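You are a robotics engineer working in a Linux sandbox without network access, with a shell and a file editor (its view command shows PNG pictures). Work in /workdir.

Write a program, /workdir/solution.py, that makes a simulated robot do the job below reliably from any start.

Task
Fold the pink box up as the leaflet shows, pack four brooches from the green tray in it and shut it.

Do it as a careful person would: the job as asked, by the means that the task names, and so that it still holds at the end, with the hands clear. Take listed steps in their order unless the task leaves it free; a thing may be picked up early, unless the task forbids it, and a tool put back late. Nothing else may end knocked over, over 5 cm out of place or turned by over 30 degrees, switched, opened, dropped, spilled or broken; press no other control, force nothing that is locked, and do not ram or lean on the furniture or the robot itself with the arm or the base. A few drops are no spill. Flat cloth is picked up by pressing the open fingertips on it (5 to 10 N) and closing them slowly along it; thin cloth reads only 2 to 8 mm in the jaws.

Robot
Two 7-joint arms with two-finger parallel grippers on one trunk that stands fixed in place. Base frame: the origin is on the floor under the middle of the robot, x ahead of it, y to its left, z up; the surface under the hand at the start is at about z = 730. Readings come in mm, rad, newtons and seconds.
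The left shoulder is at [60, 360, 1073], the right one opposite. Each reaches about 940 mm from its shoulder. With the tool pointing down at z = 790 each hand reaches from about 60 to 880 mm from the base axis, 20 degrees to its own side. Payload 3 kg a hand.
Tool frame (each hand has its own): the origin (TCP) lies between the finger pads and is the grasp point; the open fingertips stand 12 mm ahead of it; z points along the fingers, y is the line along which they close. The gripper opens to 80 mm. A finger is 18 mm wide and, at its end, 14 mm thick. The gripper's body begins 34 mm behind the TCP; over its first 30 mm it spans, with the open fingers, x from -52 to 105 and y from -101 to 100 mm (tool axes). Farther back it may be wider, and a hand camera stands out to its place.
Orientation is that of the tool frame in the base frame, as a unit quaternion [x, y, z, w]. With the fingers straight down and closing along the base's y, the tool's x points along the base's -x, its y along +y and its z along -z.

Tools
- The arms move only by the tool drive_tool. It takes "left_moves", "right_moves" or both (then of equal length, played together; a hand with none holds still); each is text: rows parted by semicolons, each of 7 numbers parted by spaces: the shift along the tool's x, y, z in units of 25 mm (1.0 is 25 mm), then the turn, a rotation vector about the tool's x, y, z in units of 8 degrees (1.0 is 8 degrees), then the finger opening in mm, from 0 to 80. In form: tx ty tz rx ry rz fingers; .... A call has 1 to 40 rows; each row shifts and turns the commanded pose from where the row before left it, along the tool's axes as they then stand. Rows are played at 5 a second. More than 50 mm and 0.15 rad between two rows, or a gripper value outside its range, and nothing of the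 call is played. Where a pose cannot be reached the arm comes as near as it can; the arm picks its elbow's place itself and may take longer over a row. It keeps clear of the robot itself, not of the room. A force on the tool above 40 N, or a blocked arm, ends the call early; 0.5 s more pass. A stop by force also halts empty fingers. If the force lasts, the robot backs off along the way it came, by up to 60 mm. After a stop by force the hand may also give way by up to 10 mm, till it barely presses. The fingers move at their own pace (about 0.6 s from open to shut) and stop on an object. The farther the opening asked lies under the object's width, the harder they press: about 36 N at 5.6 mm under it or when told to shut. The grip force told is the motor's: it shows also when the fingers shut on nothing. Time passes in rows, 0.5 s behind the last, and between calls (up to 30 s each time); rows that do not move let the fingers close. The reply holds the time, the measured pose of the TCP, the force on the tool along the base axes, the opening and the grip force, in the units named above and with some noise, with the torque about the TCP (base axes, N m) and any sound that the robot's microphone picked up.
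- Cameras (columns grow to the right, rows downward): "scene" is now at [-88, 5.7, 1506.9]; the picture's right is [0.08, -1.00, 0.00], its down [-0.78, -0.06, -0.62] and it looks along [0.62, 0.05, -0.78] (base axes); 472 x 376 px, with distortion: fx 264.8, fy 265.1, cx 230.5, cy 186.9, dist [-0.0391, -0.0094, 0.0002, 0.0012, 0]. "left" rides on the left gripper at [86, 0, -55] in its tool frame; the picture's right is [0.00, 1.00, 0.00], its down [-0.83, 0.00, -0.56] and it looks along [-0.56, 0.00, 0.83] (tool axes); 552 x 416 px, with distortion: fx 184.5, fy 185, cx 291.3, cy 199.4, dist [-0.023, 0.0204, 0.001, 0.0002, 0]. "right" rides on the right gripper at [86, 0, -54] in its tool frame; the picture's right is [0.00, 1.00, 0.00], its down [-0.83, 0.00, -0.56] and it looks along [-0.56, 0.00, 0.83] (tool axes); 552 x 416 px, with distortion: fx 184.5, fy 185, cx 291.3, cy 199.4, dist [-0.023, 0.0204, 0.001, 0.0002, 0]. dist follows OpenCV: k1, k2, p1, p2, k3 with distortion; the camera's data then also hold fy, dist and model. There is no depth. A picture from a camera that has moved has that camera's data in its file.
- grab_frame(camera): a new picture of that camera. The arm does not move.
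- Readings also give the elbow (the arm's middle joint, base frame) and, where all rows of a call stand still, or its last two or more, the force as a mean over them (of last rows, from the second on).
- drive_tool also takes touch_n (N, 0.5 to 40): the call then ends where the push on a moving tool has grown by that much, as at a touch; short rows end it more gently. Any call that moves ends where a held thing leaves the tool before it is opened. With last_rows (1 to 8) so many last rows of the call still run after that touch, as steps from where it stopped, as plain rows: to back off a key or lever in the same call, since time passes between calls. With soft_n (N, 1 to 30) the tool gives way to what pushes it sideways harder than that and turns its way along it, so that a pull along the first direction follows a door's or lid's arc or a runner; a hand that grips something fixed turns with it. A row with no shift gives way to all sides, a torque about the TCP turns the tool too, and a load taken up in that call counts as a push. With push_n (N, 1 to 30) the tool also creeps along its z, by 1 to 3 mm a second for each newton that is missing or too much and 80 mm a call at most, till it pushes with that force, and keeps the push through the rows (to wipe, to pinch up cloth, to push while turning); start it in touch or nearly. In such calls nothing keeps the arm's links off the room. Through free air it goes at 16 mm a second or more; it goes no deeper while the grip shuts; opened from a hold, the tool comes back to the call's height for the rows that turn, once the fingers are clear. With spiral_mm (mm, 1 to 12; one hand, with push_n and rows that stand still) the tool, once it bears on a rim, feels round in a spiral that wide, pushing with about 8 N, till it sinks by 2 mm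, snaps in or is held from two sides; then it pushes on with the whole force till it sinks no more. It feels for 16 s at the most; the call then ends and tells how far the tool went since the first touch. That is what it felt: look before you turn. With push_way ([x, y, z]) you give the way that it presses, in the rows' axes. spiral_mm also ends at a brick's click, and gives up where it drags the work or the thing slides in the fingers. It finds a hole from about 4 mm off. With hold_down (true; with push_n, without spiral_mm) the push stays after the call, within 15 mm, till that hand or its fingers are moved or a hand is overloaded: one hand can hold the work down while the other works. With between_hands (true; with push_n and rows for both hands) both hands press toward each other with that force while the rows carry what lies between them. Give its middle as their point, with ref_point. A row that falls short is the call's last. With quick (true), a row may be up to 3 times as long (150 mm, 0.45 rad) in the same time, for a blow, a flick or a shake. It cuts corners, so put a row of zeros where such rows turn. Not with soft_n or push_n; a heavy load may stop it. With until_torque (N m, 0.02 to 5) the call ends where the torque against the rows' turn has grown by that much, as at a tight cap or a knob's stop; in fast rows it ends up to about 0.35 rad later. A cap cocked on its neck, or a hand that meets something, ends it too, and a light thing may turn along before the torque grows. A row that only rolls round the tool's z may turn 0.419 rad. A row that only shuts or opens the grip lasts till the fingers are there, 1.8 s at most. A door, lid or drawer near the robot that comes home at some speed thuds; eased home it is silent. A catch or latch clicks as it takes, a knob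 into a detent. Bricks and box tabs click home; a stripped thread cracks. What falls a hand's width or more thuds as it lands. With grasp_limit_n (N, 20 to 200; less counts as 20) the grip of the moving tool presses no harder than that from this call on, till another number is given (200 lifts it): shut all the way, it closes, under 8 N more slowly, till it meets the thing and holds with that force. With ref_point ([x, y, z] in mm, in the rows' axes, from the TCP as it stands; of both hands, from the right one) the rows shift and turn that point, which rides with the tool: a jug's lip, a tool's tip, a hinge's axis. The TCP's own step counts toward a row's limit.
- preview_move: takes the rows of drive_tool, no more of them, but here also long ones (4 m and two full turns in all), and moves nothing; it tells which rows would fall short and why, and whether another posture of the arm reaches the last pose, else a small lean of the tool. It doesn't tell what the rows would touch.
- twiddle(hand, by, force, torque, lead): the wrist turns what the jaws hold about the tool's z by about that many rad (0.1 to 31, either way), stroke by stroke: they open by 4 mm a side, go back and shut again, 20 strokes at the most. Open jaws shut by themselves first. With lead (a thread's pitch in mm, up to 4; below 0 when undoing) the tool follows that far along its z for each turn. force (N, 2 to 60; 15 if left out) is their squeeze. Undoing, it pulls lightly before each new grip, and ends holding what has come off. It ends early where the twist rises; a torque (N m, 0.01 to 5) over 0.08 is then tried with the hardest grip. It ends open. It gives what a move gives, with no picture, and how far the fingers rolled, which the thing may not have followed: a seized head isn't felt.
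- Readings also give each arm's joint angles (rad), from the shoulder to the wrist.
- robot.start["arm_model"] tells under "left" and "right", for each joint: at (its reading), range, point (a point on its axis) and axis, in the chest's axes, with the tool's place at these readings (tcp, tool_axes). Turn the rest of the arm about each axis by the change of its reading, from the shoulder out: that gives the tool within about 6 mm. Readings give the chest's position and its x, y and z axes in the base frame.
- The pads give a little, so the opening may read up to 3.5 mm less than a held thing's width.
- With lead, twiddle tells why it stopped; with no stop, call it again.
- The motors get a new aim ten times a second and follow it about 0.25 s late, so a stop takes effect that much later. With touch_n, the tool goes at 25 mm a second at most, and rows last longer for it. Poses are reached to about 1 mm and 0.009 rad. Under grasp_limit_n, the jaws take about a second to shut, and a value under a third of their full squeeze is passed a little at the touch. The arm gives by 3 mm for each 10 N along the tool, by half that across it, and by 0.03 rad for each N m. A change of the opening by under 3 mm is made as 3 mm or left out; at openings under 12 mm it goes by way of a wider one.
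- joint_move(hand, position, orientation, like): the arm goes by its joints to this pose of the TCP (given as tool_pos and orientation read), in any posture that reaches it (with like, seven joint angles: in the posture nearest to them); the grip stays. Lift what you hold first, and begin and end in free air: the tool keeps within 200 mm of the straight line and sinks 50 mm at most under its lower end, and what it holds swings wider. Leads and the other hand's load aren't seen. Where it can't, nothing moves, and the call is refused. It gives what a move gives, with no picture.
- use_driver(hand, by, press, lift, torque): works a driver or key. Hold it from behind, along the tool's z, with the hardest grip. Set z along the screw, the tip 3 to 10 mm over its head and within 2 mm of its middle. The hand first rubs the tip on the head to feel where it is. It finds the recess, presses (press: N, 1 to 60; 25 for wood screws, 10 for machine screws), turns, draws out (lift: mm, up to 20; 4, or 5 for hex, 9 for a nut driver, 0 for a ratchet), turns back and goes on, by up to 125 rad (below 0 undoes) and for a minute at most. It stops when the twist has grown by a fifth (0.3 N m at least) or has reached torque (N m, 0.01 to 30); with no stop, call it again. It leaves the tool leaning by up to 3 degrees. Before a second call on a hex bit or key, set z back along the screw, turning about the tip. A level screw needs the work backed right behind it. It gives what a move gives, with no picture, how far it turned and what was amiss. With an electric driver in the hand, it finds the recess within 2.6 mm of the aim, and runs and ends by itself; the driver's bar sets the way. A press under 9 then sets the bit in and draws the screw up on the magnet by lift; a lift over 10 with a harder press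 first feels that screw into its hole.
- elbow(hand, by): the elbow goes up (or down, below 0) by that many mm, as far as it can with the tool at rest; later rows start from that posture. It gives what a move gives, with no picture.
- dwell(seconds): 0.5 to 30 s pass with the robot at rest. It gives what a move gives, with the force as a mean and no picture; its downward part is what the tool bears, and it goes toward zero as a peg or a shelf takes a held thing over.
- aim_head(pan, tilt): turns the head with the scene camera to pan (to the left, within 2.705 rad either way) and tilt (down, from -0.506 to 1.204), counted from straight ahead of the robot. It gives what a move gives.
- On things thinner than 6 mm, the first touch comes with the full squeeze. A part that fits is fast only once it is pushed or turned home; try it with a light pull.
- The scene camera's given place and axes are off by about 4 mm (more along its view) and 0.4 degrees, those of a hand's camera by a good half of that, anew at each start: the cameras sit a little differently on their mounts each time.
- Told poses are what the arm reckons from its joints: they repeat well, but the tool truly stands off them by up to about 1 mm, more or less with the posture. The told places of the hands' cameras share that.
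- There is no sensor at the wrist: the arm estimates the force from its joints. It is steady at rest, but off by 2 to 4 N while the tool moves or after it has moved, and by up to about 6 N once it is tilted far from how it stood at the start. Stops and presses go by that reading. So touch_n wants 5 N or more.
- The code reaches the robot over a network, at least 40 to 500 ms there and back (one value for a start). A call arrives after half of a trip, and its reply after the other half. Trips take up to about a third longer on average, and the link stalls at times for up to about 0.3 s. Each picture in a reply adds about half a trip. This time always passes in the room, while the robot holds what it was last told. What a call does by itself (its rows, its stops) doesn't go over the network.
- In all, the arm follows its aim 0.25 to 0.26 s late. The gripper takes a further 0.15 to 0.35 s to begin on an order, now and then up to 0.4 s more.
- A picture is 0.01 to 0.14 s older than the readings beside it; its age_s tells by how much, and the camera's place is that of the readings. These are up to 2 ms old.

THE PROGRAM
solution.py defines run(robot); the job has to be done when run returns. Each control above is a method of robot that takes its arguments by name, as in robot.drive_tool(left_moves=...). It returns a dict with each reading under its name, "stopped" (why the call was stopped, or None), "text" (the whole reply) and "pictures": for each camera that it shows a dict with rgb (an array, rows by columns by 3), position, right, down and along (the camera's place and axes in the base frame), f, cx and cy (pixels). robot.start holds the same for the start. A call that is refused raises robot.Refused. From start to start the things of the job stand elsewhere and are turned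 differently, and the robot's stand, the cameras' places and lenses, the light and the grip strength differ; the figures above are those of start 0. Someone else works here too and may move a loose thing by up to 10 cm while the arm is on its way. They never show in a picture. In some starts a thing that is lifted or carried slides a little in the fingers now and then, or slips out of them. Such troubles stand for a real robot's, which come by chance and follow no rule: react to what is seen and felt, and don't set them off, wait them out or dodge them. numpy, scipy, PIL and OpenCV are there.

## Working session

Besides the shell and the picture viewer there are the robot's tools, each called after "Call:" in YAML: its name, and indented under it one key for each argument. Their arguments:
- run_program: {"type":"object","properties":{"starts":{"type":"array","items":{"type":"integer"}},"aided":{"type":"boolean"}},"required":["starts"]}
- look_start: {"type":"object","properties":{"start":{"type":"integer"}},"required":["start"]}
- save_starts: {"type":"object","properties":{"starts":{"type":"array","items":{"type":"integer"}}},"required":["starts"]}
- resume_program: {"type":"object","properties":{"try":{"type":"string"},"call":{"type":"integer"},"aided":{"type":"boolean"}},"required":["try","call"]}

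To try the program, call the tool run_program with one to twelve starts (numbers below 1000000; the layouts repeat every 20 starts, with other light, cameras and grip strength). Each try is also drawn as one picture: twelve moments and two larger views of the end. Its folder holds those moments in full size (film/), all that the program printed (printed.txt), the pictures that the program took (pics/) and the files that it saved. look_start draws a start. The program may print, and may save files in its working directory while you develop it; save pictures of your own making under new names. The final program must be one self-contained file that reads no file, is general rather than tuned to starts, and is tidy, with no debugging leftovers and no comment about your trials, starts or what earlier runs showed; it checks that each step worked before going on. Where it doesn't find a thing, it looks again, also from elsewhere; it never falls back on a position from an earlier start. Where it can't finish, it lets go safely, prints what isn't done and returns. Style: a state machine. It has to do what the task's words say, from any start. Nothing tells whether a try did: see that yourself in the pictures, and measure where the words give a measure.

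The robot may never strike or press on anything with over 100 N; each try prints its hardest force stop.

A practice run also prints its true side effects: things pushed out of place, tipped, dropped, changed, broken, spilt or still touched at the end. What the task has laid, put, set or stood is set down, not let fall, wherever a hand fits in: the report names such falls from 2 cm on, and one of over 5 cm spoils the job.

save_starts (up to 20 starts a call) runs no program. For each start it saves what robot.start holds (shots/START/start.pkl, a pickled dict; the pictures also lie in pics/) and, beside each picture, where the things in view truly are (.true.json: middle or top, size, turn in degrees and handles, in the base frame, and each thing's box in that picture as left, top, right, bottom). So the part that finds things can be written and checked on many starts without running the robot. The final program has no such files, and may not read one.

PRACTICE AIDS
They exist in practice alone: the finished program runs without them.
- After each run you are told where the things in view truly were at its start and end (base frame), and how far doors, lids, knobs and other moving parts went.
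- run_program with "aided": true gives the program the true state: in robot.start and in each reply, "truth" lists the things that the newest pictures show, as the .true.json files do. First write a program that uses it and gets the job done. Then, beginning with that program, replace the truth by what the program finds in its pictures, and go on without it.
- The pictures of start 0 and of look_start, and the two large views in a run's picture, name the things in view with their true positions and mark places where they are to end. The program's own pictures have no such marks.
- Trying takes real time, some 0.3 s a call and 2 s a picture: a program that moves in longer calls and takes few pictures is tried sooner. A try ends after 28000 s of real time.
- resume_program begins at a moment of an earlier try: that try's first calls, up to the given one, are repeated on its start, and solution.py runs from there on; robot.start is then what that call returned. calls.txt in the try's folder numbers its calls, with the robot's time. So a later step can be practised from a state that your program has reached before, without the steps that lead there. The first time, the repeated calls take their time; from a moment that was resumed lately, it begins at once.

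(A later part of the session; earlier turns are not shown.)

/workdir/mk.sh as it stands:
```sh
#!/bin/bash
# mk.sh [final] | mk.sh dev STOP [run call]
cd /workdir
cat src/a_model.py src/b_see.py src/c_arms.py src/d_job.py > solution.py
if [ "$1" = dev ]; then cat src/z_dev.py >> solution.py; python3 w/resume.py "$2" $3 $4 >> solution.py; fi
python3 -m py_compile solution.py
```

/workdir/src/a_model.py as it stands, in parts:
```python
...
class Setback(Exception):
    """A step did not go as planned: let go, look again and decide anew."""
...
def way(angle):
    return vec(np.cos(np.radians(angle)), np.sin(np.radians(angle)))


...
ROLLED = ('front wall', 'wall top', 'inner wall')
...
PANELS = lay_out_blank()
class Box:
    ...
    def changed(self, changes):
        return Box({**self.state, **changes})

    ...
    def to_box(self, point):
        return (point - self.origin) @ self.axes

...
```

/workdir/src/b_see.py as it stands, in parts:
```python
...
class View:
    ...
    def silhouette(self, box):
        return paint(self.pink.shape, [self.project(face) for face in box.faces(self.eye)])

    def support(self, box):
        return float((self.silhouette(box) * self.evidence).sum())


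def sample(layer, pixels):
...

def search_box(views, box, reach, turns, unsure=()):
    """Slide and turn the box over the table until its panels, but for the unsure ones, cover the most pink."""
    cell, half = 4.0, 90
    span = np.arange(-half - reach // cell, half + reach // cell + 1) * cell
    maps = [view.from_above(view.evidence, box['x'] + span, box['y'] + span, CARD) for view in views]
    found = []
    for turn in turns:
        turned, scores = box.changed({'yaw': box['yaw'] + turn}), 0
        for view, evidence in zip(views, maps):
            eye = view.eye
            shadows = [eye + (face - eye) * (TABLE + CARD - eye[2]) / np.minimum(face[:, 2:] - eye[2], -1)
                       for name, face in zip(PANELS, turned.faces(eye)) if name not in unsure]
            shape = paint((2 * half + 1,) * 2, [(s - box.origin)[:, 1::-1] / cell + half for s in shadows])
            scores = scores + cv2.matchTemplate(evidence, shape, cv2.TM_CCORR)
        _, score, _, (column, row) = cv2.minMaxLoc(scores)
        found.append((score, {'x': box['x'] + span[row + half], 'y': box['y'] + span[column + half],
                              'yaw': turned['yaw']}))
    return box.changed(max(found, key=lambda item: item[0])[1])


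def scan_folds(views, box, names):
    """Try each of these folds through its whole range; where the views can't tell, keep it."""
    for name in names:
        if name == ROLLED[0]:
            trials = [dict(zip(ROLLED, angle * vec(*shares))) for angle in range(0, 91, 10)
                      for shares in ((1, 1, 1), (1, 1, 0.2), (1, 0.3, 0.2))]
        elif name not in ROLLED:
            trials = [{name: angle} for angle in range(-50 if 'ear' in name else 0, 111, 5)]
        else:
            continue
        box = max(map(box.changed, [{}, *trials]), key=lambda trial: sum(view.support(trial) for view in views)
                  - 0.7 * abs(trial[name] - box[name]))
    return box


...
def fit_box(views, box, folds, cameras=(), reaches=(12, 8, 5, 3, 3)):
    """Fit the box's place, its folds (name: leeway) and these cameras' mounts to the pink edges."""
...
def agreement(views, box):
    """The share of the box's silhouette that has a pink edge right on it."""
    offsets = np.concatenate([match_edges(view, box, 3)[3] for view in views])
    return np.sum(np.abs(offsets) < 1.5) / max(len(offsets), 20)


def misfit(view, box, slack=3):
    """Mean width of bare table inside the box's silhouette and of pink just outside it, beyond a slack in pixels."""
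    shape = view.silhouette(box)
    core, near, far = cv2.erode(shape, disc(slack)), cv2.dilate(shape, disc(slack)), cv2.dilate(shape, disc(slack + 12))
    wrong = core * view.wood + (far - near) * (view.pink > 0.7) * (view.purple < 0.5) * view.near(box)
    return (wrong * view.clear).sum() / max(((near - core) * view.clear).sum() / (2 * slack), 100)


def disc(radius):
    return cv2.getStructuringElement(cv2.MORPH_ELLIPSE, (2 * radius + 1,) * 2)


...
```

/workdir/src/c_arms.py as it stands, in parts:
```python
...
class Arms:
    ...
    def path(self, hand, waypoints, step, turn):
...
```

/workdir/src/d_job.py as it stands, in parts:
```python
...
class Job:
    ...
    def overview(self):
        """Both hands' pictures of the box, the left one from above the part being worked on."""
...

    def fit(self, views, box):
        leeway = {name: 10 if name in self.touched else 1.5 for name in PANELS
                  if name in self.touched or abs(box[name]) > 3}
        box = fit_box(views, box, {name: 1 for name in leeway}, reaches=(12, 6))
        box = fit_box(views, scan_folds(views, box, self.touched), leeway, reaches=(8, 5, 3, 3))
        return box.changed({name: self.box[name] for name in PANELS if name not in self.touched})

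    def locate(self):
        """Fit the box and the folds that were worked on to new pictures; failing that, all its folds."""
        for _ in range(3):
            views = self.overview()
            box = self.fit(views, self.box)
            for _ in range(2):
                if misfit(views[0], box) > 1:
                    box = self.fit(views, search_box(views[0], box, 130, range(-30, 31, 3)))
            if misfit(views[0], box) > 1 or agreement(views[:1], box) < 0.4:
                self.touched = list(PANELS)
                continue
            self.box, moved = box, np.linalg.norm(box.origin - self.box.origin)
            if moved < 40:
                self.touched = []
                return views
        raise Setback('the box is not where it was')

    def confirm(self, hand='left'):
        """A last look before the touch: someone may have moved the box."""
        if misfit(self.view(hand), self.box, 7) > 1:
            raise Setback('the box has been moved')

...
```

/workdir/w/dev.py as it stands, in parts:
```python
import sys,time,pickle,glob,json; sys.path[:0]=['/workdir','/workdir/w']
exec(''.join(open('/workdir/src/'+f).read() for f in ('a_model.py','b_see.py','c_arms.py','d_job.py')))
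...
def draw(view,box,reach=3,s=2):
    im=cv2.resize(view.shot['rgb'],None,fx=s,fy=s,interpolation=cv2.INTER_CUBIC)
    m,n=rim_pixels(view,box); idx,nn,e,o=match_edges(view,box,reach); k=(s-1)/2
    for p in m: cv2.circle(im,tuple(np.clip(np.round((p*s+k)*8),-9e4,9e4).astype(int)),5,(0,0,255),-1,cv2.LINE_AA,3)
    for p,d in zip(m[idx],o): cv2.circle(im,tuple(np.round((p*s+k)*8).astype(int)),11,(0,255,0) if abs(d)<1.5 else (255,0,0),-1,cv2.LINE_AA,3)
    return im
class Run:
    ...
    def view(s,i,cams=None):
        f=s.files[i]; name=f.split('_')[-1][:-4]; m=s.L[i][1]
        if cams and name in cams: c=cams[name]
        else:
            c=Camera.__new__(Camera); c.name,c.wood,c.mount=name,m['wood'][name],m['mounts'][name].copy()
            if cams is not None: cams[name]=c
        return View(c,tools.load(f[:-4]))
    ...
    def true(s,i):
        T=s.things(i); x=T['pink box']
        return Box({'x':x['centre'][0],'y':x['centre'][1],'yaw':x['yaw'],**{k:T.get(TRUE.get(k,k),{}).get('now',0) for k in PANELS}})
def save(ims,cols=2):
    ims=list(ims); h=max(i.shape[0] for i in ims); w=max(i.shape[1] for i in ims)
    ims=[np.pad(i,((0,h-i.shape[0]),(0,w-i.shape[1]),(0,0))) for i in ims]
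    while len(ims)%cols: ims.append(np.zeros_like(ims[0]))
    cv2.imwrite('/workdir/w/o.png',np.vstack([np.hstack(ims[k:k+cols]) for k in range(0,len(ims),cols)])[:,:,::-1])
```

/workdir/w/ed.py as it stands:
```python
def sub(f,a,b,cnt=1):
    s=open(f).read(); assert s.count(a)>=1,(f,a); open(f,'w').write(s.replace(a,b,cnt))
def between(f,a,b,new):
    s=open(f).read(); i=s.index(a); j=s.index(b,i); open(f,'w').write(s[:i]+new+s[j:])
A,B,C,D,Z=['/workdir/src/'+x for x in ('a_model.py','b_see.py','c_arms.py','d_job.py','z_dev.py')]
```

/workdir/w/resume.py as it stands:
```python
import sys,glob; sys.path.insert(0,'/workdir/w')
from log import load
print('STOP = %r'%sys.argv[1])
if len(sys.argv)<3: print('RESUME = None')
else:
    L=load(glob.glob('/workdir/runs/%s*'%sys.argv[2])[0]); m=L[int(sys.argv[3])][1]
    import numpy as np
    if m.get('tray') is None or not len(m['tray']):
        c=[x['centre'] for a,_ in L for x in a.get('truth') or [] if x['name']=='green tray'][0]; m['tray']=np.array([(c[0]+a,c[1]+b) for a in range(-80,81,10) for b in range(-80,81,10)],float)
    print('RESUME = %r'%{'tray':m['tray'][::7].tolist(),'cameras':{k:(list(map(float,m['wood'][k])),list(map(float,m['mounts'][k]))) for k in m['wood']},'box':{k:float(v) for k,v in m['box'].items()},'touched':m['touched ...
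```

```bash
cd /workdir; cat > /tmp/e2.py <<'E'
import sys; sys.path.insert(0,'/workdir/w')
from ed import *
between(D,'    def fit(self','    def confirm','''    def locate(self):
        """Fit the box to new pictures; where it has moved far, look again from the new place."""
        for _ in range(3):
            views = self.overview()
            box = track_box(views, self.box, self.touched)
            if misfit(views[0], box) < 1 and agreement(views, box) > 0.55:
                self.box, moved = box, np.linalg.norm(box.origin - self.box.origin)
                if moved < 40:
                    self.touched = []
                    return views
            else:
                self.box = self.box.changed({key: box[key] for key in ('x', 'y', 'yaw')})
        raise Setback('the box is not where it was')

''')
sub(B,'''    def support(self, box):
        return float((self.silhouette(box) * self.evidence).sum())

''','')
sub(B,'''def search_box(''','''def support(views, box):
    return sum(float((view.silhouette(box) * view.evidence).sum()) for view in views)


def search_box(''')
sub(B,'''        box = max(map(box.changed, [{}, *trials]), key=lambda trial: sum(view.support(trial) for view in views)
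                  - 0.7 * abs(trial[name] - box[name]))
''','''        box = max(map(box.changed, [{}, *trials]),
                  key=lambda trial: support(views, trial) - 0.7 * abs(trial[name] - box[name]))
''')
sub(B,'''def disc(radius):''','''def fit_folds(views, box, unsure):
    """Fit the box's place and the unsure folds; the others stay as they are known."""
    leeway = {name: 10 if name in unsure else 1.5 for name in PANELS if name in unsure or abs(box[name]) > 3}
    fitted = fit_box(views, box, dict.fromkeys(leeway, 1), reaches=(12, 6))
    fitted = fit_box(views, scan_folds(views, fitted, unsure), leeway, reaches=(8, 5, 3, 3))
    return fitted.changed({name: box[name] for name in PANELS if name not in unsure})


def track_box(views, box, touched):
    """Fit the box where it was; failing that, round about; failing that, with more of its folds changed."""
    def quality(fit):
        return agreement(views, fit) - 0.1 * misfit(views[0], fit)

    best = fit_folds(views, box, touched)
    for unsure in (touched, ()):
        if quality(best) < 0.75:
            moved = search_box(views, box, 130, range(-30, 31, 3), unsure)
            best = max(best, fit_folds(views, moved, touched), key=quality)
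    if quality(best) < 0.75:
        off = [name for name in PANELS if PANELS[name].parent
               and support(views, scan_folds(views, best, [name])) > support(views, best) + 300]
        off += ROLLED if ROLLED[0] in off else ()
        best = max(best, fit_folds(views, best, [name for name in PANELS if name in off + touched]), key=quality)
    return best


def disc(radius):''')
E
python3 /tmp/e2.py; cd w; cat > lc.py <<'E'
from dev import *
R=Run(sys.argv[1]); i=int(sys.argv[2])-1
cams={}; views=[R.view(i,cams),R.view(i+1,cams)]
box=R.box(i); touched=R.L[i][1]['touched']; T=R.true(i)
def show(tag,b): print(tag,'err',T.to_box(b.origin)[:2],'%.1f'%(b['yaw']-T['yaw']),'m%.2f a%.2f %.2f'%(misfit(views[0],b),agreement(views[:1],b),agreement(views[1:],b)),'sup %.0f'%support(views,b),{k:(round(b[k]),round(T[k])) for k in PANELS if k in touched or b[k]!=box[k]})
print(touched); show('true',T)
t=time.time(); b=track_box(views,box,touched); show('fit %.1fs'%(time.time()-t),b)
save([draw(v,b,s=1) for v in views])
E
python3 lc.py 058_start1 178
cat > lt.py <<'E'
# stress test of track_box: start from shifted boxes
from dev import *
rng=np.random.default_rng(0)
for r in sys.argv[1:]:
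    R=Run(r)
    for i in R.grabs:
        if i+1 in R.grabs and R.files[i].endswith('left.png') and R.L[i][1]['touched']!=list(PANELS):
            cams={}; views=[R.view(i,cams),R.view(i+1,cams)]; box=R.box(i); touched=R.L[i][1]['touched']
            ref=track_box(views,box,touched); s='%s %d a%.2f'%(r,i+1,agreement(views,ref))
            for k in range(3):
                d=way(rng.uniform(0,360))*rng.uniform(20,100); t=time.time()
                b=track_box(views,box.changed({'x':box['x']+d[0],'y':box['y']+d[1],'yaw':box['yaw']+rng.uniform(-15,15)}),touched)
                s+=' | %.1f %.0f a%.2f %.1fs'%(np.linalg.norm(b.origin-ref.origin),max(abs(b[k]-ref[k]) for k in PANELS),agreement(views,b),time.time()-t)
            print(s,flush=True)
E
python3 lt.py 058_start1 054_start5 056_start5 057_start5
```

```text
['front wall', 'wall top', 'inner wall']
true err [0. 0.] 0.0 m0.00 a0.80 0.92 sup 35512 {'front wall': (51, 51), 'wall top': (48, 48), 'inner wall': (2, 2), 'flap': (0, 0), 'far side': (72, 72), 'far wing': (1, 1), 'far back ear': (89, 89), 'far front ear': (74, 74), 'near side': (72, 72), 'near wing': (1, 1), 'near back ear': (91, 91), 'near front ear': (74, 74)}
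fit 2.4s err [-0.  -3.1] -0.2 m0.00 a0.88 0.83 sup 35567 {'front wall': (53, 51), 'wall top': (44, 48), 'inner wall': (7, 2)}
058_start1 21 a0.93 | 0.0 0 a0.93 1.1s | 0.0 0 a0.93 1.1s | 0.0 0 a0.93 1.3s
058_start1 31 a0.92 | 0.0 0 a0.92 0.5s | 0.0 0 a0.92 0.6s | 0.0 0 a0.92 1.0s
058_start1 55 a0.89 | 0.0 0 a0.89 3.0s | 0.0 0 a0.89 3.3s | 0.0 0 a0.89 1.6s
058_start1 80 a0.95 | 0.0 0 a0.95 3.6s | 0.0 0 a0.95 3.5s | 0.0 0 a0.95 3.8s
058_start1 92 a0.92 | 0.0 0 a0.92 2.4s | 0.0 0 a0.92 2.0s | 0.0 0 a0.92 2.0s
058_start1 106 a0.91 | 0.3 0 a0.91 0.9s | 0.0 0 a0.91 2.1s | 0.0 0 a0.91 2.0s
058_start1 118 a0.91 | 0.0 0 a0.91 1.2s | 0.1 1 a0.92 1.1s | 0.0 0 a0.91 2.2s
058_start1 132 a0.90 | 0.0 0 a0.90 2.4s | 0.0 0 a0.90 2.4s | 0.0 0 a0.90 2.4s
058_start1 159 a0.91 | 0.0 0 a0.91 4.6s | 0.0 0 a0.91 5.0s | 0.0 0 a0.92 3.2s
058_start1 178 a0.86 | 0.1 0 a0.86 3.4s | 0.0 0 a0.87 3.1s | 0.1 0 a0.86 3.1s
058_start1 190 a0.36 | 51.5 46 a0.50 11.7s | 51.5 46 a0.50 11.6s | 51.5 46 a0.50 11.0s
054_start5 4 a0.88 | 0.0 0 a0.88 2.5s | 0.0 0 a0.88 2.4s | 0.1 0 a0.88 1.2s
054_start5 28 a0.88 | 0.0 0 a0.88 3.2s | 0.1 0 a0.88 1.8s | 0.0 0 a0.88 3.7s
054_start5 40 a0.85 | 0.1 0 a0.87 1.3s | 0.1 0 a0.83 1.0s | 0.0 0 a0.85 1.2s
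054_start5 63 a0.86 | 0.0 0 a0.86 1.5s | 0.0 0 a0.86 3.6s | 0.0 0 a0.86 3.4s
054_start5 89 a0.94 | 0.0 0 a0.94 3.4s | 0.0 0 a0.94 3.6s | 0.0 0 a0.94 2.9s
054_start5 112 a0.94 | 0.0 0 a0.94 3.1s | 0.0 0 a0.94 3.2s | 0.0 0 a0.94 3.3s
054_start5 127 a0.94 | 0.0 0 a0.95 1.8s | 0.1 0 a0.93 1.7s | 0.2 1 a0.93 3.4s
056_start5 3 a0.93 | 0.0 0 a0.93 3.9s | 0.0 1 a0.95 1.7s | 0.1 0 a0.94 3.8s
056_start5 23 a0.89 | 0.0 0 a0.89 2.8s | 0.0 0 a0.89 2.7s | 0.0 0 a0.89 3.0s
056_start5 47 a0.88 | 0.0 0 a0.87 1.3s | 0.0 0 a0.87 2.8s | 0.0 0 a0.87 2.7s
056_start5 69 a0.89 | 0.0 0 a0.89 1.2s | 0.1 0 a0.89 1.4s | 0.0 0 a0.90 1.2s
056_start5 89 a0.87 | 0.0 0 a0.87 2.8s | 0.0 0 a0.86 2.8s | 0.0 0 a0.86 2.5s
056_start5 96 a0.90 | 0.0 0 a0.90 2.6s | 0.1 0 a0.90 1.3s | 0.0 0 a0.89 1.4s
056_start5 103 a0.89 | 0.0 0 a0.89 3.1s | 0.0 0 a0.88 3.0s | 0.1 0 a0.88 1.6s
056_start5 110 a0.89 | 0.1 0 a0.89 3.3s | 0.0 0 a0.89 1.9s | 0.0 0 a0.89 3.6s
056_start5 117 a0.90 | 0.0 0 a0.90 2.7s | 0.1 0 a0.90 2.8s | 0.0 0 a0.90 2.6s
056_start5 124 a0.90 | 0.0 0 a0.89 1.5s | 0.1 0 a0.89 2.9s | 0.3 0 a0.91 1.7s
057_start5 3 a0.87 | 0.0 0 a0.86 3.2s | 0.1 0 a0.87 3.2s | 0.1 0 a0.87 2.9s
057_start5 21 a0.85 | 0.0 0 a0.85 4.2s | 0.1 0 a0.84 1.9s | 0.7 11 a0.91 2.3s
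```

```bash
cd /workdir; grep -n "elbow\|class\|def " w/fake.py | head -30
```

```text
5:class Fake:
6:    class Refused(Exception): pass
7:    def __init__(s,i):
10:    def reply(s,**k):
18:    def drive_tool(s,**k):
28:    def grab_frame(s,camera):
```

```bash
cd /workdir; sed -n 5,30p w/fake.py | cut -c1-200; sed -i "s/    def grab_frame(s,camera):/    def elbow(s,**k): return s.reply()\n    def grab_frame(s,camera):/" w/fake.py; ./mk.sh dev '' && python3 w/fake.py 5 2>&1 | tail -3
```

```text
class Fake:
    class Refused(Exception): pass
    def __init__(s,i):
        s.start=pickle.load(open('/workdir/shots/%d/start.pkl'%i,'rb')); s.pics=dict(s.start['pictures']); s.t=0; s.trace=[]; s.br=[vec(600+a,-170+b,745) for a in (-37,37) for b in (-37,37)]
        s.pose={h:[vec(*s.start[h+'_tool_pos']),Rotation.from_quat(s.start[h+'_orientation']).as_matrix(),80] for h in ('left','right')}
    def reply(s,**k):
        import inspect; names=[f.function for f in inspect.stack()]
        least=9 if 'roll_inner_wall' in names else 24 if 'fetch_brooch' in names or 'stow_brooch' in names else 2
        if 'stow_brooch' in names and 'grip' in names: s.br[0][:]=s.pose['right'][0]; s.br[0][2]=745; s.br.append(s.br.pop(0))
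        r={'t':s.t,'stopped':None,'text':'','pictures':{}}
        for h,(p,R,o) in s.pose.items():
            r.update({h+'_tool_pos':p,h+'_orientation':Rotation.from_matrix(R).as_quat(),h+'_opening':max(o,least),h+'_contact_force':np.random.randn(3)*30})
        return {**r,**k}
    def drive_tool(s,**k):
        for h in s.pose:
            if h+'_moves' in k:
                rows=k[h+'_moves'].split(';'); assert len(rows)<=40
                for row in rows:
                    x=vec(*map(float,row.split())); p,R,_=s.pose[h]
                    assert np.linalg.norm(x[:3])*25<=50 and np.radians(np.linalg.norm(x[3:6])*8)<=0.15 and 0<=x[6]<=80
                    s.pose[h]=[p+R@x[:3]*25,R@Rotation.from_rotvec(np.radians(x[3:6]*8)).as_matrix(),x[6]]
        s.t+=0.2*len(rows)+0.9
        return s.reply()
    def grab_frame(s,camera):
        s.t+=0.5; shot=dict(s.pics[camera])
        if camera!='scene':
  File "<string>", line 609, in overview
  File "<string>", line 504, in raise_elbow
KeyError: 'left_elbow'
```

```bash
cd /workdir; sed -i "s/r={'t':s.t,'stopped':None,/r={'t':s.t,'left_elbow':[50,330,1398],'stopped':None,/" w/fake.py; python3 w/fake.py 5 2>&1 | tail -3
```

```text
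[328 t647] None m0.0 a0.85 at 436 84 y-0.1 | fw 84/0 wt 90/0 iw 90/0 bw 91/0 lid 100/0 flap 88/0 fs 89/0 fw 89/0 fbe 89/0 ffe 90/0 ns 89/0 nw 89/0 nbe 89/0 nfe 90/0
    packed [[0.0, -14.0], [0.0, 41.0], [43.0, 11.0], [-44.0, 10.0]]
{'scene': array([0., 0., 0., 0., 0., 0.]), 'right': array([ 0. ,  0. ,  0.6, -0. , -0. , -0. ]), 'left': array([ 0.7,  0. ,  1.2, -0.1,  0.1,  0.1])} 338.0
```

Call:
run_program:
  starts: [14,17,13,1]
  aided: true

```text
start 14: the program ran to its end; ended at 702 s after 361 calls; force stops 0; side effects: none; picture: runs/059_start14/film.png
truly, at the start (base frame, mm): pink box middle [668.0, 213.0, 731.0], turned 11.0 degrees; brooch middle [640.0, -199.0, 746.0], turned 139.0 degrees; pink box inside top [667.0, 215.0, 733.0], turned 11.0 degrees; brooch middle [602.0, -264.0, 746.0], turned 179.0 degrees; brooch middle [576.0, -161.0, 746.0], turned 59.0 degrees; brooch middle [537.0, -225.0, 746.0], turned 99.0 degrees; green tray middle [589.0, -213.0, 735.0], turned -121.0 degrees; pink box left back ear middle [546.0, 287.0, 731.0], turned to 0.0 degrees (shut 90.0, open 0.0); pink box left side middle [563.0, 193.0, 731.0], turned to -0.0 degrees (shut 90.0, open 0.0); pink box back wall middle [650.0, 308.0, 731.0], turned to -0.0 degrees (shut 90.0, open 0.0); pink box left lid wing middle [538.0, 382.0, 731.0], turned to 0.0 degrees (shut 90.0, open 0.0); pink box lid middle [632.0, 397.0, 731.0], turned to 0.0 degrees (shut 90.0, open 0.0); pink box left front ear middle [582.0, 97.0, 731.0], turned to -0.0 degrees (shut 90.0, open 0.0); pink box right back ear middle [754.0, 327.0, 731.0], turned to 0.0 degrees (shut 90.0, open 0.0); pink box front wall middle [686.0, 119.0, 731.0], turned to -0.0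 degrees (shut 90.0, open 0.0); pink box right side middle [772.0, 233.0, 731.0], turned to -0.0 degrees (shut 90.0, open 0.0)
truly, at the end (base frame, mm): pink box lid middle [533.0, 99.0, 778.0], turned to 94.4 degrees (shut 90.0, open 0.0); pink box wall top middle [532.0, 24.0, 781.0], turned to 85.6 degrees (shut 90.0, open 0.0); pink box front wall middle [532.0, 20.0, 756.0], turned to 89.4 degrees (shut 90.0, open 0.0); pink box back wall middle [535.0, 165.0, 756.0], turned to 87.5 degrees (shut 90.0, open 0.0); pink box inner wall middle [532.0, 28.0, 757.0], turned to 93.6 degrees (shut 90.0, open 0.0); green tray middle [589.0, -213.0, 735.0], turned -121.0 degrees; pink box left side middle [451.0, 94.0, 756.0], turned to 89.7 degrees (shut 90.0, open 0.0); pink box right side middle [615.0, 90.0, 756.0], turned to 89.7 degrees (shut 90.0, open 0.0); box leaflet middle [931.0, 150.0, 863.0], turned -75.0 degrees
truly, parts that move: pink box left back ear turns from 90 (shut) to 0 (open) degrees: 0 at the start, -31.6 to 172 on the way, 89.4 at the end; pink box left side turns from 90 (shut) to 0 (open) degrees: -0 at the start, -0.2 to 148.6 on the way, 89.7 at the end; pink box back wall turns from 90 (shut) to 0 (open) degrees: -0 at the start, -0.2 to 90.5 on the way, 87.5 at the end; pink box left lid wing turns from 90 (shut) to 0 (open) degrees: 0 at the start, 0 to 171.6 on the way, 87.9 at the end; pink box lid turns from 90 (shut) to 0 (open) degrees: 0 at the start, -0.2 to 94.4 on the way, 94.4 at the end; pink box left front ear turns from 90 (shut) to 0 (open) degrees: -0 at the start, -31.6 to 145.3 on the way, 89.6 at the end; pink box right back ear turns from 90 (shut) to 0 (open) degrees: 0 at the start, -26.7 to 172 on the way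, 89.4 at the end; pink box front wall turns from 90 (shut) to 0 (open) degrees: -0 at the start, -0 to 90.6 on the way, 89.4 at the end
  press [-3.3 -6.6 21.6] 2
[160 t294] slide_box m0.0 a0.90 true 540 166 y2 err -0.4 -0.6 -0.1 | fw 82/89 wt 80/87 iw 80/92 fs 89/89 fbe 90/90 ffe 90/90 ns 89/89 nbe 89/89 nfe 90/90
[172 t315] fold_wing 1 m0.0 a0.89 true 530 91 y0 err -0.2 -0.0 -0.0 | fw 82/89 wt 80/86 iw 80/93 fs 89/89 fbe 90/90 ffe 90/90 ns 89/89 nbe 89/89 nfe 90/90
[196 t358] fold_wing -1 m0.0 a0.87 true 532 93 y1 err 0.2 0.2 -0.2 | fw 82/89 wt 80/86 iw 80/93 fs 89/89 fw 88/89 fbe 90/90 ffe 90/90 ns 89/89 nbe 89/89 nfe 90/90
[221 t402] fold_flap m0.0 a0.93 true 534 93 y1 err -0.6 0.1 -0.3 | fw 82/89 wt 80/86 iw 80/93 fs 89/89 fw 88/89 fbe 90/90 ffe 90/90 ns 89/89 nw 88/88 nbe 89/89 nfe 90/90
[245 t449] raise_back_wall m0.0 a0.94 true 533 92 y0 err -0.1 0.5 0.3 | fw 82/89 wt 80/86 iw 80/93 flap 72/70 fs 89/89 fw 88/89 fbe 90/90 ffe 90/90 ns 89/89 nw 88/88 nbe 89/89 nfe 90/90
[260 t485] fetch_brooch 0 m0.0 a0.69 true 533 93 y0 err -0.9 0.1 0.4 | fw 82/89 wt 80/85 iw 80/94 bw 37/90 lid -3/0 flap 72/70 fs 89/89 fw 88/89 fbe 90/90 ffe 90/90 ns 89/89 nw 88/88 nbe 89/90 nfe 90/90
[279 t524] fetch_brooch 1 m0.0 a0.72 true 533 93 y0 err -0.2 0.0 0.5 | fw 82/89 wt 80/85 iw 80/94 bw 37/35 lid -3/0 flap 72/70 fs 89/89 fw 88/89 fbe 90/90 ffe 90/90 ns 89/89 nw 88/88 nbe 89/90 nfe 90/90
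    packed [[0.0, 33.0]]
[298 t561] fetch_brooch 2 m0.0 a0.73 true 533 93 y0 err -0.8 -0.0 0.4 | fw 82/89 wt 80/85 iw 80/94 bw 37/35 lid -3/0 flap 72/70 fs 89/89 fw 88/89 fbe 90/90 ffe 90/90 ns 89/89 nw 88/88 nbe 89/90 nfe 90/90
    packed [[0.0, -21.0], [0.0, 33.0]]
[324 t621] fetch_brooch 3 m0.1 a0.74 true 533 93 y0 err -0.5 0.1 0.4 | fw 82/89 wt 80/85 iw 80/94 bw 37/35 lid -3/0 flap 72/70 fs 89/89 fw 88/89 fbe 90/90 ffe 90/90 ns 89/89 nw 88/88 nbe 89/90 nfe 90/90
    packed [[1.0, -21.0], [1.0, 33.0], [43.0, 7.0]]
[343 t655] shut_lid m0.0 a0.67 true 533 93 y0 err -0.6 0.3 0.4 | fw 82/89 wt 80/85 iw 80/94 bw 37/35 lid -3/0 flap 72/70 fs 89/89 fw 88/89 fbe 90/90 ffe 90/90 ns 89/89 nw 88/88 nbe 89/90 nfe 90/90
    packed [[0.0, -21.0], [1.0, 33.0], [43.0, 7.0], [-43.0, 7.0]]
The box is folded, packed and shut.
[361 t702] None m0.1 a0.79 true 533 92 y-1 err -0.2 0.1 0.2 | fw 82/89 wt 80/86 iw 80/94 bw 88/88 lid 89/94 flap 88/85 fs 89/90 fw 88/89 fbe 90/89 ffe 90/90 ns 89/90 nw 88/88 nbe 89/89 nfe 90/90
    packed [[0.0, -21.0], [1.0, 33.0], [43.0, 7.0], [-43.0, 7.0]]
{'scene': array([0., 0., 0., 0., 0., 0.]), 'right': array([ 0.2,  4.2,  1.1, -0.4, -0.4,  0.3]), 'left': array([ 3.7,  0.2, -0.9, -0.1,  0.1,  0.3])} 430.0

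start 17: the program ran to its end; ended at 767 s after 381 calls; force stops 0; side effects: none; picture: runs/059_start17/film.png
truly, at the start (base frame, mm): pink box middle [526.0, 114.0, 731.0], turned -5.0 degrees; brooch middle [626.0, -287.0, 746.0], turned 38.0 degrees; pink box inside top [526.0, 115.0, 733.0], turned -5.0 degrees; brooch middle [676.0, -232.0, 746.0], turned -42.0 degrees; brooch middle [570.0, -237.0, 746.0], turned 78.0 degrees; brooch middle [620.0, -181.0, 746.0], turned -2.0 degrees; green tray middle [623.0, -234.0, 735.0], turned 138.0 degrees; pink box right side middle [631.0, 104.0, 731.0], turned to -0.0 degrees (shut 90.0, open 0.0); box leaflet middle [878.0, 152.0, 863.0], turned -95.0 degrees; pink box right back ear middle [640.0, 199.0, 731.0], turned to 0.0 degrees (shut 90.0, open 0.0); pink box right front ear middle [622.0, 7.0, 731.0], turned to -0.0 degrees (shut 90.0, open 0.0); pink box back wall middle [534.0, 210.0, 731.0], turned to -0.0 degrees (shut 90.0, open 0.0); pink box right lid wing middle [638.0, 294.0, 731.0], turned to 0.0 degrees (shut 90.0, open 0.0); pink box front wall middle [517.0, 18.0, 731.0], turned to -0.0 degrees (shut 90.0, open 0.0); pink box wall top middle [514.0, -10.0, 731.0], turned to -0.0 degrees (shut 90.0, open 0.0); pink box lid middle [543.0, 300.0, 731.0], turned to 0.0 degrees (shut 90.0, open 0.0)
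truly, at the end (base frame, mm): pink box lid middle [492.0, 96.0, 777.0], turned to 94.6 degrees (shut 90.0, open 0.0); pink box wall top middle [490.0, 21.0, 781.0], turned to 86.2 degrees (shut 90.0, open 0.0); pink box front wall middle [489.0, 18.0, 756.0], turned to 89.4 degrees (shut 90.0, open 0.0); pink box back wall middle [494.0, 162.0, 756.0], turned to 88.0 degrees (shut 90.0, open 0.0); pink box inner wall middle [490.0, 25.0, 757.0], turned to 92.9 degrees (shut 90.0, open 0.0); pink box lid flap middle [490.0, 29.0, 754.0], turned to 85.2 degrees (shut 90.0, open 0.0); pink box left side middle [410.0, 92.0, 756.0], turned to 89.6 degrees (shut 90.0, open 0.0); pink box right side middle [573.0, 87.0, 756.0], turned to 89.6 degrees (shut 90.0, open 0.0); green tray middle [623.0, -235.0, 735.0], turned 138.0 degrees; box leaflet middle [878.0, 152.0, 863.0], turned -95.0 degrees
truly, parts that move: pink box right side turns from 90 (shut) to 0 (open) degrees: -0 at the start, -0 to 149.5 on the way, 89.6 at the end; pink box right back ear turns from 90 (shut) to 0 (open) degrees: 0 at the start, -36.2 to 172 on the way, 89.5 at the end; pink box right front ear turns from 90 (shut) to 0 (open) degrees: -0 at the start, -36.3 to 147.1 on the way, 89.6 at the end; pink box back wall turns from 90 (shut) to 0 (open) degrees: -0 at the start, -0.7 to 90.5 on the way, 88 at the end; pink box right lid wing turns from 90 (shut) to 0 (open) degrees: 0 at the start, 0 to 172 on the way, 88 at the end; pink box front wall turns from 90 (shut) to 0 (open) degrees: -0 at the start, -0 to 90.6 on the way, 89.4 at the end; pink box wall top turns from 90 (shut) to 0 (open) degrees: -0 at the start, -0.1 to 97.9 on the way, 86.2 at the end; pink box lid turns from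 90 (shut) to 0 (open) degrees: 0 at the start, -0.2 to 94.6 on the way, 94.6 at the end
1
   press [-6. -5. 21.] 2
[179 t377] slide_box m0.0 a0.82 true 503 147 y-1 err 0.8 -0.4 0.2 | fw 84/89 wt 90/88 iw 90/92 fs 89/89 fbe 89/89 ffe 90/90 ns 89/89 nbe 89/89 nfe 90/90
[191 t396] fold_wing 1 m0.0 a0.80 true 487 90 y0 err 1.1 -0.0 -0.2 | fw 84/89 wt 90/87 iw 90/92 fs 89/89 fbe 89/89 ffe 90/90 ns 89/89 nbe 89/89 nfe 90/90
[215 t438] fold_wing -1 m0.0 a0.77 true 489 91 y0 err 0.7 -0.6 0.5 | fw 84/89 wt 90/87 iw 90/92 fs 89/89 fw 88/88 fbe 89/89 ffe 90/90 ns 89/89 nbe 89/89 nfe 90/90
[240 t480] fold_flap m0.0 a0.81 true 490 91 y0 err 0.5 0.4 -0.1 | fw 84/89 wt 90/87 iw 90/92 fs 89/89 fw 88/88 fbe 89/89 ffe 90/90 ns 89/89 nw 89/88 nbe 89/89 nfe 90/90
[265 t526] raise_back_wall m0.0 a0.84 true 490 91 y0 err 0.5 0.5 -0.4 | fw 84/89 wt 90/87 iw 90/92 flap 72/70 fs 89/89 fw 88/88 fbe 89/89 ffe 90/90 ns 89/89 nw 89/88 nbe 89/89 nfe 90/90
[280 t558] fetch_brooch 0 m0.0 a0.66 true 491 91 y-1 err 0.2 -0.7 0.1 | fw 84/89 wt 90/86 iw 90/93 bw 36/90 lid -2/0 flap 72/70 fs 89/89 fw 88/88 fbe 89/90 ffe 90/90 ns 89/89 nw 89/88 nbe 89/90 nfe 90/90
[299 t597] fetch_brooch 1 m0.0 a0.65 true 491 91 y-1 err 0.7 -0.6 0.3 | fw 84/89 wt 90/86 iw 90/93 bw 36/34 lid -2/0 flap 72/70 fs 89/89 fw 88/88 fbe 89/90 ffe 90/90 ns 89/89 nw 89/88 nbe 89/90 nfe 90/90
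    packed [[1.0, 32.0]]
[318 t631] fetch_brooch 2 m0.1 a0.65 true 491 91 y-1 err 0.8 -0.4 0.2 | fw 84/89 wt 90/86 iw 90/93 bw 36/34 lid -2/0 flap 72/70 fs 89/89 fw 88/88 fbe 89/90 ffe 90/90 ns 89/89 nw 89/88 nbe 89/90 nfe 90/90
    packed [[1.0, -22.0], [1.0, 32.0]]
[344 t687] fetch_brooch 3 m0.0 a0.67 true 491 91 y-1 err 0.6 -0.5 0.2 | fw 84/89 wt 90/86 iw 90/93 bw 36/34 lid -2/0 flap 72/70 fs 89/89 fw 88/88 fbe 89/90 ffe 90/90 ns 89/89 nw 89/88 nbe 89/90 nfe 90/90
    packed [[1.0, -21.0], [2.0, 32.0], [40.0, 8.0]]
[363 t722] shut_lid m0.0 a0.66 true 491 91 y-1 err 0.4 -0.1 0.1 | fw 84/89 wt 90/86 iw 90/93 bw 36/34 lid -2/0 flap 72/70 fs 89/89 fw 88/88 fbe 89/90 ffe 90/90 ns 89/89 nw 89/88 nbe 89/90 nfe 90/90
    packed [[2.0, -21.0], [2.0, 32.0], [40.0, 8.0], [-43.0, 6.0]]
The box is folded, packed and shut.
[381 t767] None m0.1 a0.74 true 492 89 y-2 err 0.1 0.4 0.6 | fw 84/89 wt 90/86 iw 90/93 bw 87/88 lid 90/95 flap 88/85 fs 89/90 fw 88/88 fbe 89/90 ffe 90/90 ns 89/90 nw 89/88 nbe 89/90 nfe 90/90
    packed [[2.0, -21.0], [2.0, 32.0], [40.0, 8.0], [-43.0, 6.0]]
{'scene': array([0., 0., 0., 0., 0., 0.]), 'right': array([ 0.9,  4.3, -0.4, -0.4, -0. ,  0.2]), 'left': array([ 2. , -0.8, -0.6,  0.1,  0.2,  0.5])} 388.0

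start 13: the program ran to its end; ended at 293 s after 163 calls; force stops 0; side effects: none; picture: runs/059_start13/film.png
truly, at the start (base frame, mm): pink box middle [552.0, 282.0, 731.0], turned 9.0 degrees; brooch middle [594.0, -96.0, 746.0], turned 163.0 degrees; pink box inside top [552.0, 284.0, 733.0], turned 9.0 degrees; brooch middle [616.0, 7.0, 746.0], turned -157.0 degrees; brooch middle [553.0, -33.0, 746.0], turned 123.0 degrees; brooch middle [657.0, -56.0, 746.0], turned -117.0 degrees; pink box left side middle [447.0, 266.0, 731.0], turned to -0.0 degrees (shut 90.0, open 0.0); pink box left back ear middle [433.0, 360.0, 731.0], turned to 0.0 degrees (shut 90.0, open 0.0); pink box left front ear middle [463.0, 169.0, 731.0], turned to -0.0 degrees (shut 90.0, open 0.0); pink box back wall middle [537.0, 377.0, 731.0], turned to -0.0 degrees (shut 90.0, open 0.0); pink box front wall middle [567.0, 187.0, 731.0], turned to -0.0 degrees (shut 90.0, open 0.0); pink box wall top middle [572.0, 159.0, 731.0], turned to -0.0 degrees (shut 90.0, open 0.0); green tray middle [606.0, -44.0, 735.0], turned -57.0 degrees; pink box inner wall middle [576.0, 132.0, 731.0], turned to 0.0 degrees (shut 90.0, open 0.0); pink box left lid wing middle [428.0, 455.0, 731.0], turned to 0.0 degrees (shut 90.0, open 0.0); pink box right side middle [657.0, 299.0, 731.0], turned to -0.0 degrees (shut 90.0, open 0.0)
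truly, at the end (base frame, mm): pink box middle [440.0, 281.0, 731.0], turned 1.0 degrees; brooch middle [594.0, -96.0, 746.0], turned 163.0 degrees; pink box inside top [440.0, 283.0, 733.0], turned 1.0 degrees; brooch middle [616.0, 7.0, 746.0], turned -157.0 degrees; brooch middle [553.0, -33.0, 746.0], turned 123.0 degrees; brooch middle [657.0, -56.0, 746.0], turned -117.0 degrees; pink box right back ear middle [498.0, 351.0, 761.0], turned to 90.0 degrees (shut 90.0, open 0.0); pink box inner wall middle [443.0, 130.0, 732.0], turned to 0.1 degrees (shut 90.0, open 0.0); pink box wall top middle [443.0, 157.0, 732.0], turned to -0.1 degrees (shut 90.0, open 0.0); pink box left front ear middle [384.0, 204.0, 760.0], turned to 74.3 degrees (shut 90.0, open 0.0); pink box left side middle [354.0, 279.0, 756.0], turned to 80.8 degrees (shut 90.0, open 0.0); pink box right side middle [527.0, 283.0, 756.0], turned to 77.2 degrees (shut 90.0, open 0.0); pink box left back ear middle [340.0, 372.0, 754.0], turned to -26.5 degrees (shut 90.0, open 0.0); pink box back wall middle [437.0, 378.0, 731.0], turned to -0.0 degrees (shut 90.0, open 0.0); pink box right front ear middle [501.0, 207.0, 762.0], turned to 74.8 degrees (shut 90.0, open 0.0); pink box front wall middle [442.0, 185.0, 732.0], turned to 0.1 degrees (shut 90.0, open 0.0)
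truly, parts that move: pink box left side turns from 90 (shut) to 0 (open) degrees: -0 at the start, -0.9 to 148.6 on the way, 80.8 at the end; pink box left back ear turns from 90 (shut) to 0 (open) degrees: 0 at the start, -31.7 to 0.1 on the way, -26.5 at the end; pink box left front ear turns from 90 (shut) to 0 (open) degrees: -0 at the start, -31.8 to 145.6 on the way, 74.3 at the end; pink box back wall turns from 90 (shut) to 0 (open) degrees: -0 at the start, -0.2 to 0.1 on the way, -0 at the end; pink box front wall turns from 90 (shut) to 0 (open) degrees: -0 at the start, -0 to 0.3 on the way, 0.1 at the end; pink box wall top turns from 90 (shut) to 0 (open) degrees: -0 at the start, -0.2 to -0 on the way, -0.1 at the end; pink box inner wall turns from 90 (shut) to 0 (open) degrees: 0 at the start, 0 to 0.2 on the way, 0.1 at the end; pink box left lid wing turns from 90 (shut) to 0 (open) degrees: 0 at the start, 0 to 0.4 on the way, 0.4 at the end
[12 t23] slide_blank m-1.0 a-1.00 true 552 282 y9 err 0.6 -2.0 0.8 |
[22 t39] slide_blank m0.0 a0.93 true 448 281 y0 err -0.0 -2.6 0.5 |
[32 t52] fold_side 1 m0.0 a0.94 true 438 280 y0 err -0.5 -3.0 0.3 |
[56 t100] fold_side -1 m0.0 a0.90 true 437 281 y1 err -0.6 -2.5 0.6 | fs 76/77 fbe -15/-15 ffe -16/-15
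[84 t155] fold_ear 1 -1 m0.0 a0.98 true 442 282 y-1 err -0.7 -2.0 0.7 | fs 76/77 fbe -15/-15 ffe -16/-15 ns 81/80 nbe -27/-27 nfe -28/-27
[96 t180] fold_ear 1 1 m0.0 a0.93 true 441 281 y0 err -0.3 -2.0 0.4 | fs 76/77 fbe -15/-15 ffe 82/75 ns 81/80 nbe -27/-26 nfe -28/-26
[110 t208] fold_ear -1 -1 m0.0 a0.89 true 441 280 y0 err -0.9 -1.7 1.1 | fs 76/78 fbe 89/90 ffe 82/75 ns 81/80 nbe -27/-26 nfe -28/-26
[122 t232] fold_ear -1 1 m0.0 a0.90 true 440 281 y1 err -0.7 -1.5 1.1 | fs 76/77 fbe 89/90 ffe 82/75 ns 81/81 nbe -27/-26 nfe 76/74
fold_ear: the left hand fell short
[130 t244] fold_ear -1 1 m0.0 a0.92 true 440 281 y1 err -0.7 -1.5 1.0 | fs 76/77 fbe 89/90 ffe 82/75 ns 81/81 nbe -27/-26 nfe 76/74
fold_ear: the left hand fell short
[138 t255] fold_ear -1 1 m0.0 a0.92 true 440 281 y1 err -0.7 -1.6 1.0 | fs 76/77 fbe 89/90 ffe 82/75 ns 81/81 nbe -27/-26 nfe 76/74
fold_ear: the left hand fell short
[146 t266] fold_ear -1 1 m0.0 a0.92 true 440 281 y1 err -0.7 -1.8 1.0 | fs 76/77 fbe 89/90 ffe 82/75 ns 81/81 nbe -27/-26 nfe 76/74
fold_ear: the left hand fell short
[154 t278] fold_ear -1 1 m0.0 a0.92 true 440 281 y1 err -0.6 -1.6 1.1 | fs 76/77 fbe 89/90 ffe 82/75 ns 81/81 nbe -27/-26 nfe 76/74
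fold_ear: the left hand fell short
[162 t289] fold_ear -1 1 m0.0 a0.93 true 440 281 y1 err -0.5 -1.5 1.1 | fs 76/77 fbe 89/90 ffe 82/75 ns 81/81 nbe -27/-26 nfe 76/74
Not done: the box is not folded up; only 0 of 4 brooches are packed; the lid is not shut
{'scene': array([0., 0., 0., 0., 0., 0.]), 'right': array([ 0.4,  2.6, -3.8, -0.4, -0.3,  0.8]), 'left': array([2. , 2.5, 0.4, 0. , 0.1, 1.2])} 334.0

start 1: the program ran to its end; ended at 818 s after 475 calls; force stops 3, the hardest at 40 N; side effects: brooch was dropped, not set down; brooch was dropped, not set down; brooch was let fall 15 cm into its place; brooch was let fall 14 cm into its place; picture: runs/059_start1/film.png
truly, at the start (base frame, mm): pink box middle [528.0, 312.0, 731.0], turned -12.0 degrees; brooch middle [597.0, -114.0, 746.0], turned -174.0 degrees; pink box inside top [528.0, 313.0, 733.0], turned -12.0 degrees; brooch middle [664.0, -31.0, 746.0], turned -54.0 degrees; brooch middle [589.0, -40.0, 746.0], turned -94.0 degrees; brooch middle [672.0, -106.0, 746.0], turned -134.0 degrees; pink box right side middle [632.0, 290.0, 731.0], turned to -0.0 degrees (shut 90.0, open 0.0); pink box right back ear middle [651.0, 384.0, 731.0], turned to 0.0 degrees (shut 90.0, open 0.0); pink box right front ear middle [613.0, 195.0, 731.0], turned to -0.0 degrees (shut 90.0, open 0.0); box leaflet middle [823.0, 365.0, 863.0], turned -89.0 degrees; pink box front wall middle [509.0, 217.0, 731.0], turned to -0.0 degrees (shut 90.0, open 0.0); pink box back wall middle [547.0, 406.0, 731.0], turned to -0.0 degrees (shut 90.0, open 0.0); green tray middle [631.0, -73.0, 735.0], turned 6.0 degrees; pink box wall top middle [503.0, 190.0, 731.0], turned to -0.0 degrees (shut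 90.0, open 0.0); pink box inner wall middle [498.0, 163.0, 731.0], turned to 0.0 degrees (shut 90.0, open 0.0); pink box left side middle [424.0, 333.0, 731.0], turned to -0.0 degrees (shut 90.0, open 0.0)
truly, at the end (base frame, mm): pink box middle [435.0, 116.0, 731.0], turned -1.0 degrees; brooch middle [435.0, 149.0, 745.0], turned -6.0 degrees; pink box inside top [435.0, 118.0, 733.0], turned -1.0 degrees; brooch middle [451.0, -18.0, 741.0], turned 58.0 degrees; brooch middle [435.0, 94.0, 745.0], turned 33.0 degrees; brooch middle [392.0, -48.0, 741.0], turned 165.0 degrees; pink box lid flap middle [439.0, 325.0, 861.0], turned to 70.6 degrees (shut 90.0, open 0.0); pink box left lid wing middle [361.0, 272.0, 817.0], turned to 88.5 degrees (shut 90.0, open 0.0); pink box right lid wing middle [515.0, 269.0, 817.0], turned to 88.6 degrees (shut 90.0, open 0.0); pink box lid middle [438.0, 280.0, 801.0], turned to 4.9 degrees (shut 90.0, open 0.0); pink box wall top middle [433.0, 47.0, 781.0], turned to 83.9 degrees (shut 90.0, open 0.0); pink box left back ear middle [382.0, 185.0, 756.0], turned to 89.9 degrees (shut 90.0, open 0.0); pink box right back ear middle [491.0, 183.0, 756.0], turned to 89.5 degrees (shut 90.0, open 0.0); pink box back wall middle [437.0, 208.0, 745.0], turned to 34.0 degrees (shut 90.0, open 0.0); pink box left side middle [353.0, 118.0, 756.0], turned to 89.0 degrees (shut 90.0, open 0.0); pink box front wall middle [433.0, 44.0, 756.0], turned to 89.4 degrees (shut 90.0, open 0.0)
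truly, parts that move: pink box right side turns from 90 (shut) to 0 (open) degrees: -0 at the start, -0 to 147.5 on the way, 89 at the end; pink box right back ear turns from 90 (shut) to 0 (open) degrees: 0 at the start, -28 to 172 on the way, 89.5 at the end; pink box right front ear turns from 90 (shut) to 0 (open) degrees: -0 at the start, -28.1 to 148.6 on the way, 89.6 at the end; pink box front wall turns from 90 (shut) to 0 (open) degrees: -0 at the start, -0.1 to 90.6 on the way, 89.4 at the end; pink box back wall turns from 90 (shut) to 0 (open) degrees: -0 at the start, -0.4 to 89.5 on the way, 34 at the end; pink box wall top turns from 90 (shut) to 0 (open) degrees: -0 at the start, -0.1 to 98.3 on the way, 83.9 at the end; pink box inner wall turns from 90 (shut) to 0 (open) degrees: 0 at the start, 0 to 113.7 on the way, 95.3 at the end; pink box left side turns from 90 (shut) to 0 (open) degrees: -0 at the start, -0 to 149.2 on the way, 89 at the end
9 -0.0 -0.1 | fw 86/89 wt 90/84 iw 90/95 bw 37/90 lid 1/5 flap 72/71 fs 89/89 fw 88/89 fbe 89/90 ffe 90/90 ns 89/89 nw 88/89 nbe 89/90 nfe 90/90
[338 t629] fetch_brooch 1 m0.0 a0.89 true 435 116 y-1 err -0.8 -0.3 -0.2 | fw 86/89 wt 90/84 iw 90/95 bw 37/34 lid 1/5 flap 72/71 fs 89/89 fw 88/89 fbe 89/90 ffe 90/90 ns 89/89 nw 88/88 nbe 89/90 nfe 90/90
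    packed [[-1.0, 34.0]]
[357 t659] fetch_brooch 1 m0.0 a0.87 true 435 116 y-1 err -0.6 -0.4 -0.1 | fw 86/89 wt 90/84 iw 90/95 bw 37/34 lid 1/5 flap 72/71 fs 89/89 fw 88/89 fbe 89/90 ffe 90/90 ns 89/89 nw 88/88 nbe 89/90 nfe 90/90
    packed [[-1.0, 35.0]]
[376 t688] fetch_brooch 2 m0.0 a0.88 true 435 116 y-1 err -0.8 -0.0 -0.1 | fw 86/89 wt 90/84 iw 90/95 bw 37/34 lid 1/5 flap 72/71 fs 89/89 fw 88/89 fbe 89/90 ffe 90/90 ns 89/89 nw 88/88 nbe 89/90 nfe 90/90
    packed [[1.0, -21.0], [-1.0, 35.0]]
stow_brooch: the right hand fell short
[402 t735] fetch_brooch 2 m0.0 a0.89 true 435 116 y-1 err -0.9 0.2 -0.2 | fw 86/89 wt 90/84 iw 90/95 bw 37/34 lid 1/5 flap 72/71 fs 89/89 fw 88/89 fbe 89/90 ffe 90/90 ns 89/89 nw 88/88 nbe 89/90 nfe 90/90
    packed [[1.0, -21.0], [-1.0, 34.0]]
fetch_brooch: no loose brooch is in sight
[420 t754] fetch_brooch 2 m0.1 a0.90 true 435 116 y-1 err -0.5 0.4 -0.1 | fw 86/89 wt 90/84 iw 90/95 bw 37/34 lid 1/5 flap 72/71 fs 89/89 fw 88/89 fbe 89/90 ffe 90/90 ns 89/89 nw 88/88 nbe 89/90 nfe 90/90
    packed [[0.0, -21.0], [-1.0, 34.0]]
fetch_brooch: no loose brooch is in sight
[438 t774] fetch_brooch 2 m0.1 a0.90 true 435 116 y-1 err -0.6 0.2 -0.1 | fw 86/89 wt 90/84 iw 90/95 bw 37/34 lid 1/5 flap 72/71 fs 89/89 fw 88/89 fbe 89/90 ffe 90/90 ns 89/89 nw 88/88 nbe 89/90 nfe 90/90
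    packed [[0.0, -21.0], [-1.0, 34.0]]
fetch_brooch: no loose brooch is in sight
[456 t795] fetch_brooch 2 m0.1 a0.88 true 435 116 y-1 err -0.6 0.2 -0.1 | fw 86/89 wt 90/84 iw 90/95 bw 37/34 lid 1/5 flap 72/71 fs 89/89 fw 88/89 fbe 89/90 ffe 90/90 ns 89/89 nw 88/88 nbe 89/90 nfe 90/90
    packed [[1.0, -21.0], [-1.0, 34.0]]
fetch_brooch: no loose brooch is in sight
[474 t815] fetch_brooch 2 m0.1 a0.89 true 435 116 y-1 err -0.6 0.4 -0.2 | fw 86/89 wt 90/84 iw 90/95 bw 37/34 lid 1/5 flap 72/71 fs 89/89 fw 88/89 fbe 89/90 ffe 90/90 ns 89/89 nw 88/88 nbe 89/90 nfe 90/90
    packed [[1.0, -21.0], [-1.0, 34.0]]
Not done: only 2 of 4 brooches are packed; the lid is not shut
{'scene': array([0., 0., 0., 0., 0., 0.]), 'right': array([ 0.5,  0.5, -0. , -0.1, -0. ,  0.3]), 'left': array([1.6, 0.4, 2.9, 0.1, 0.2, 0.1])} 332.0
```

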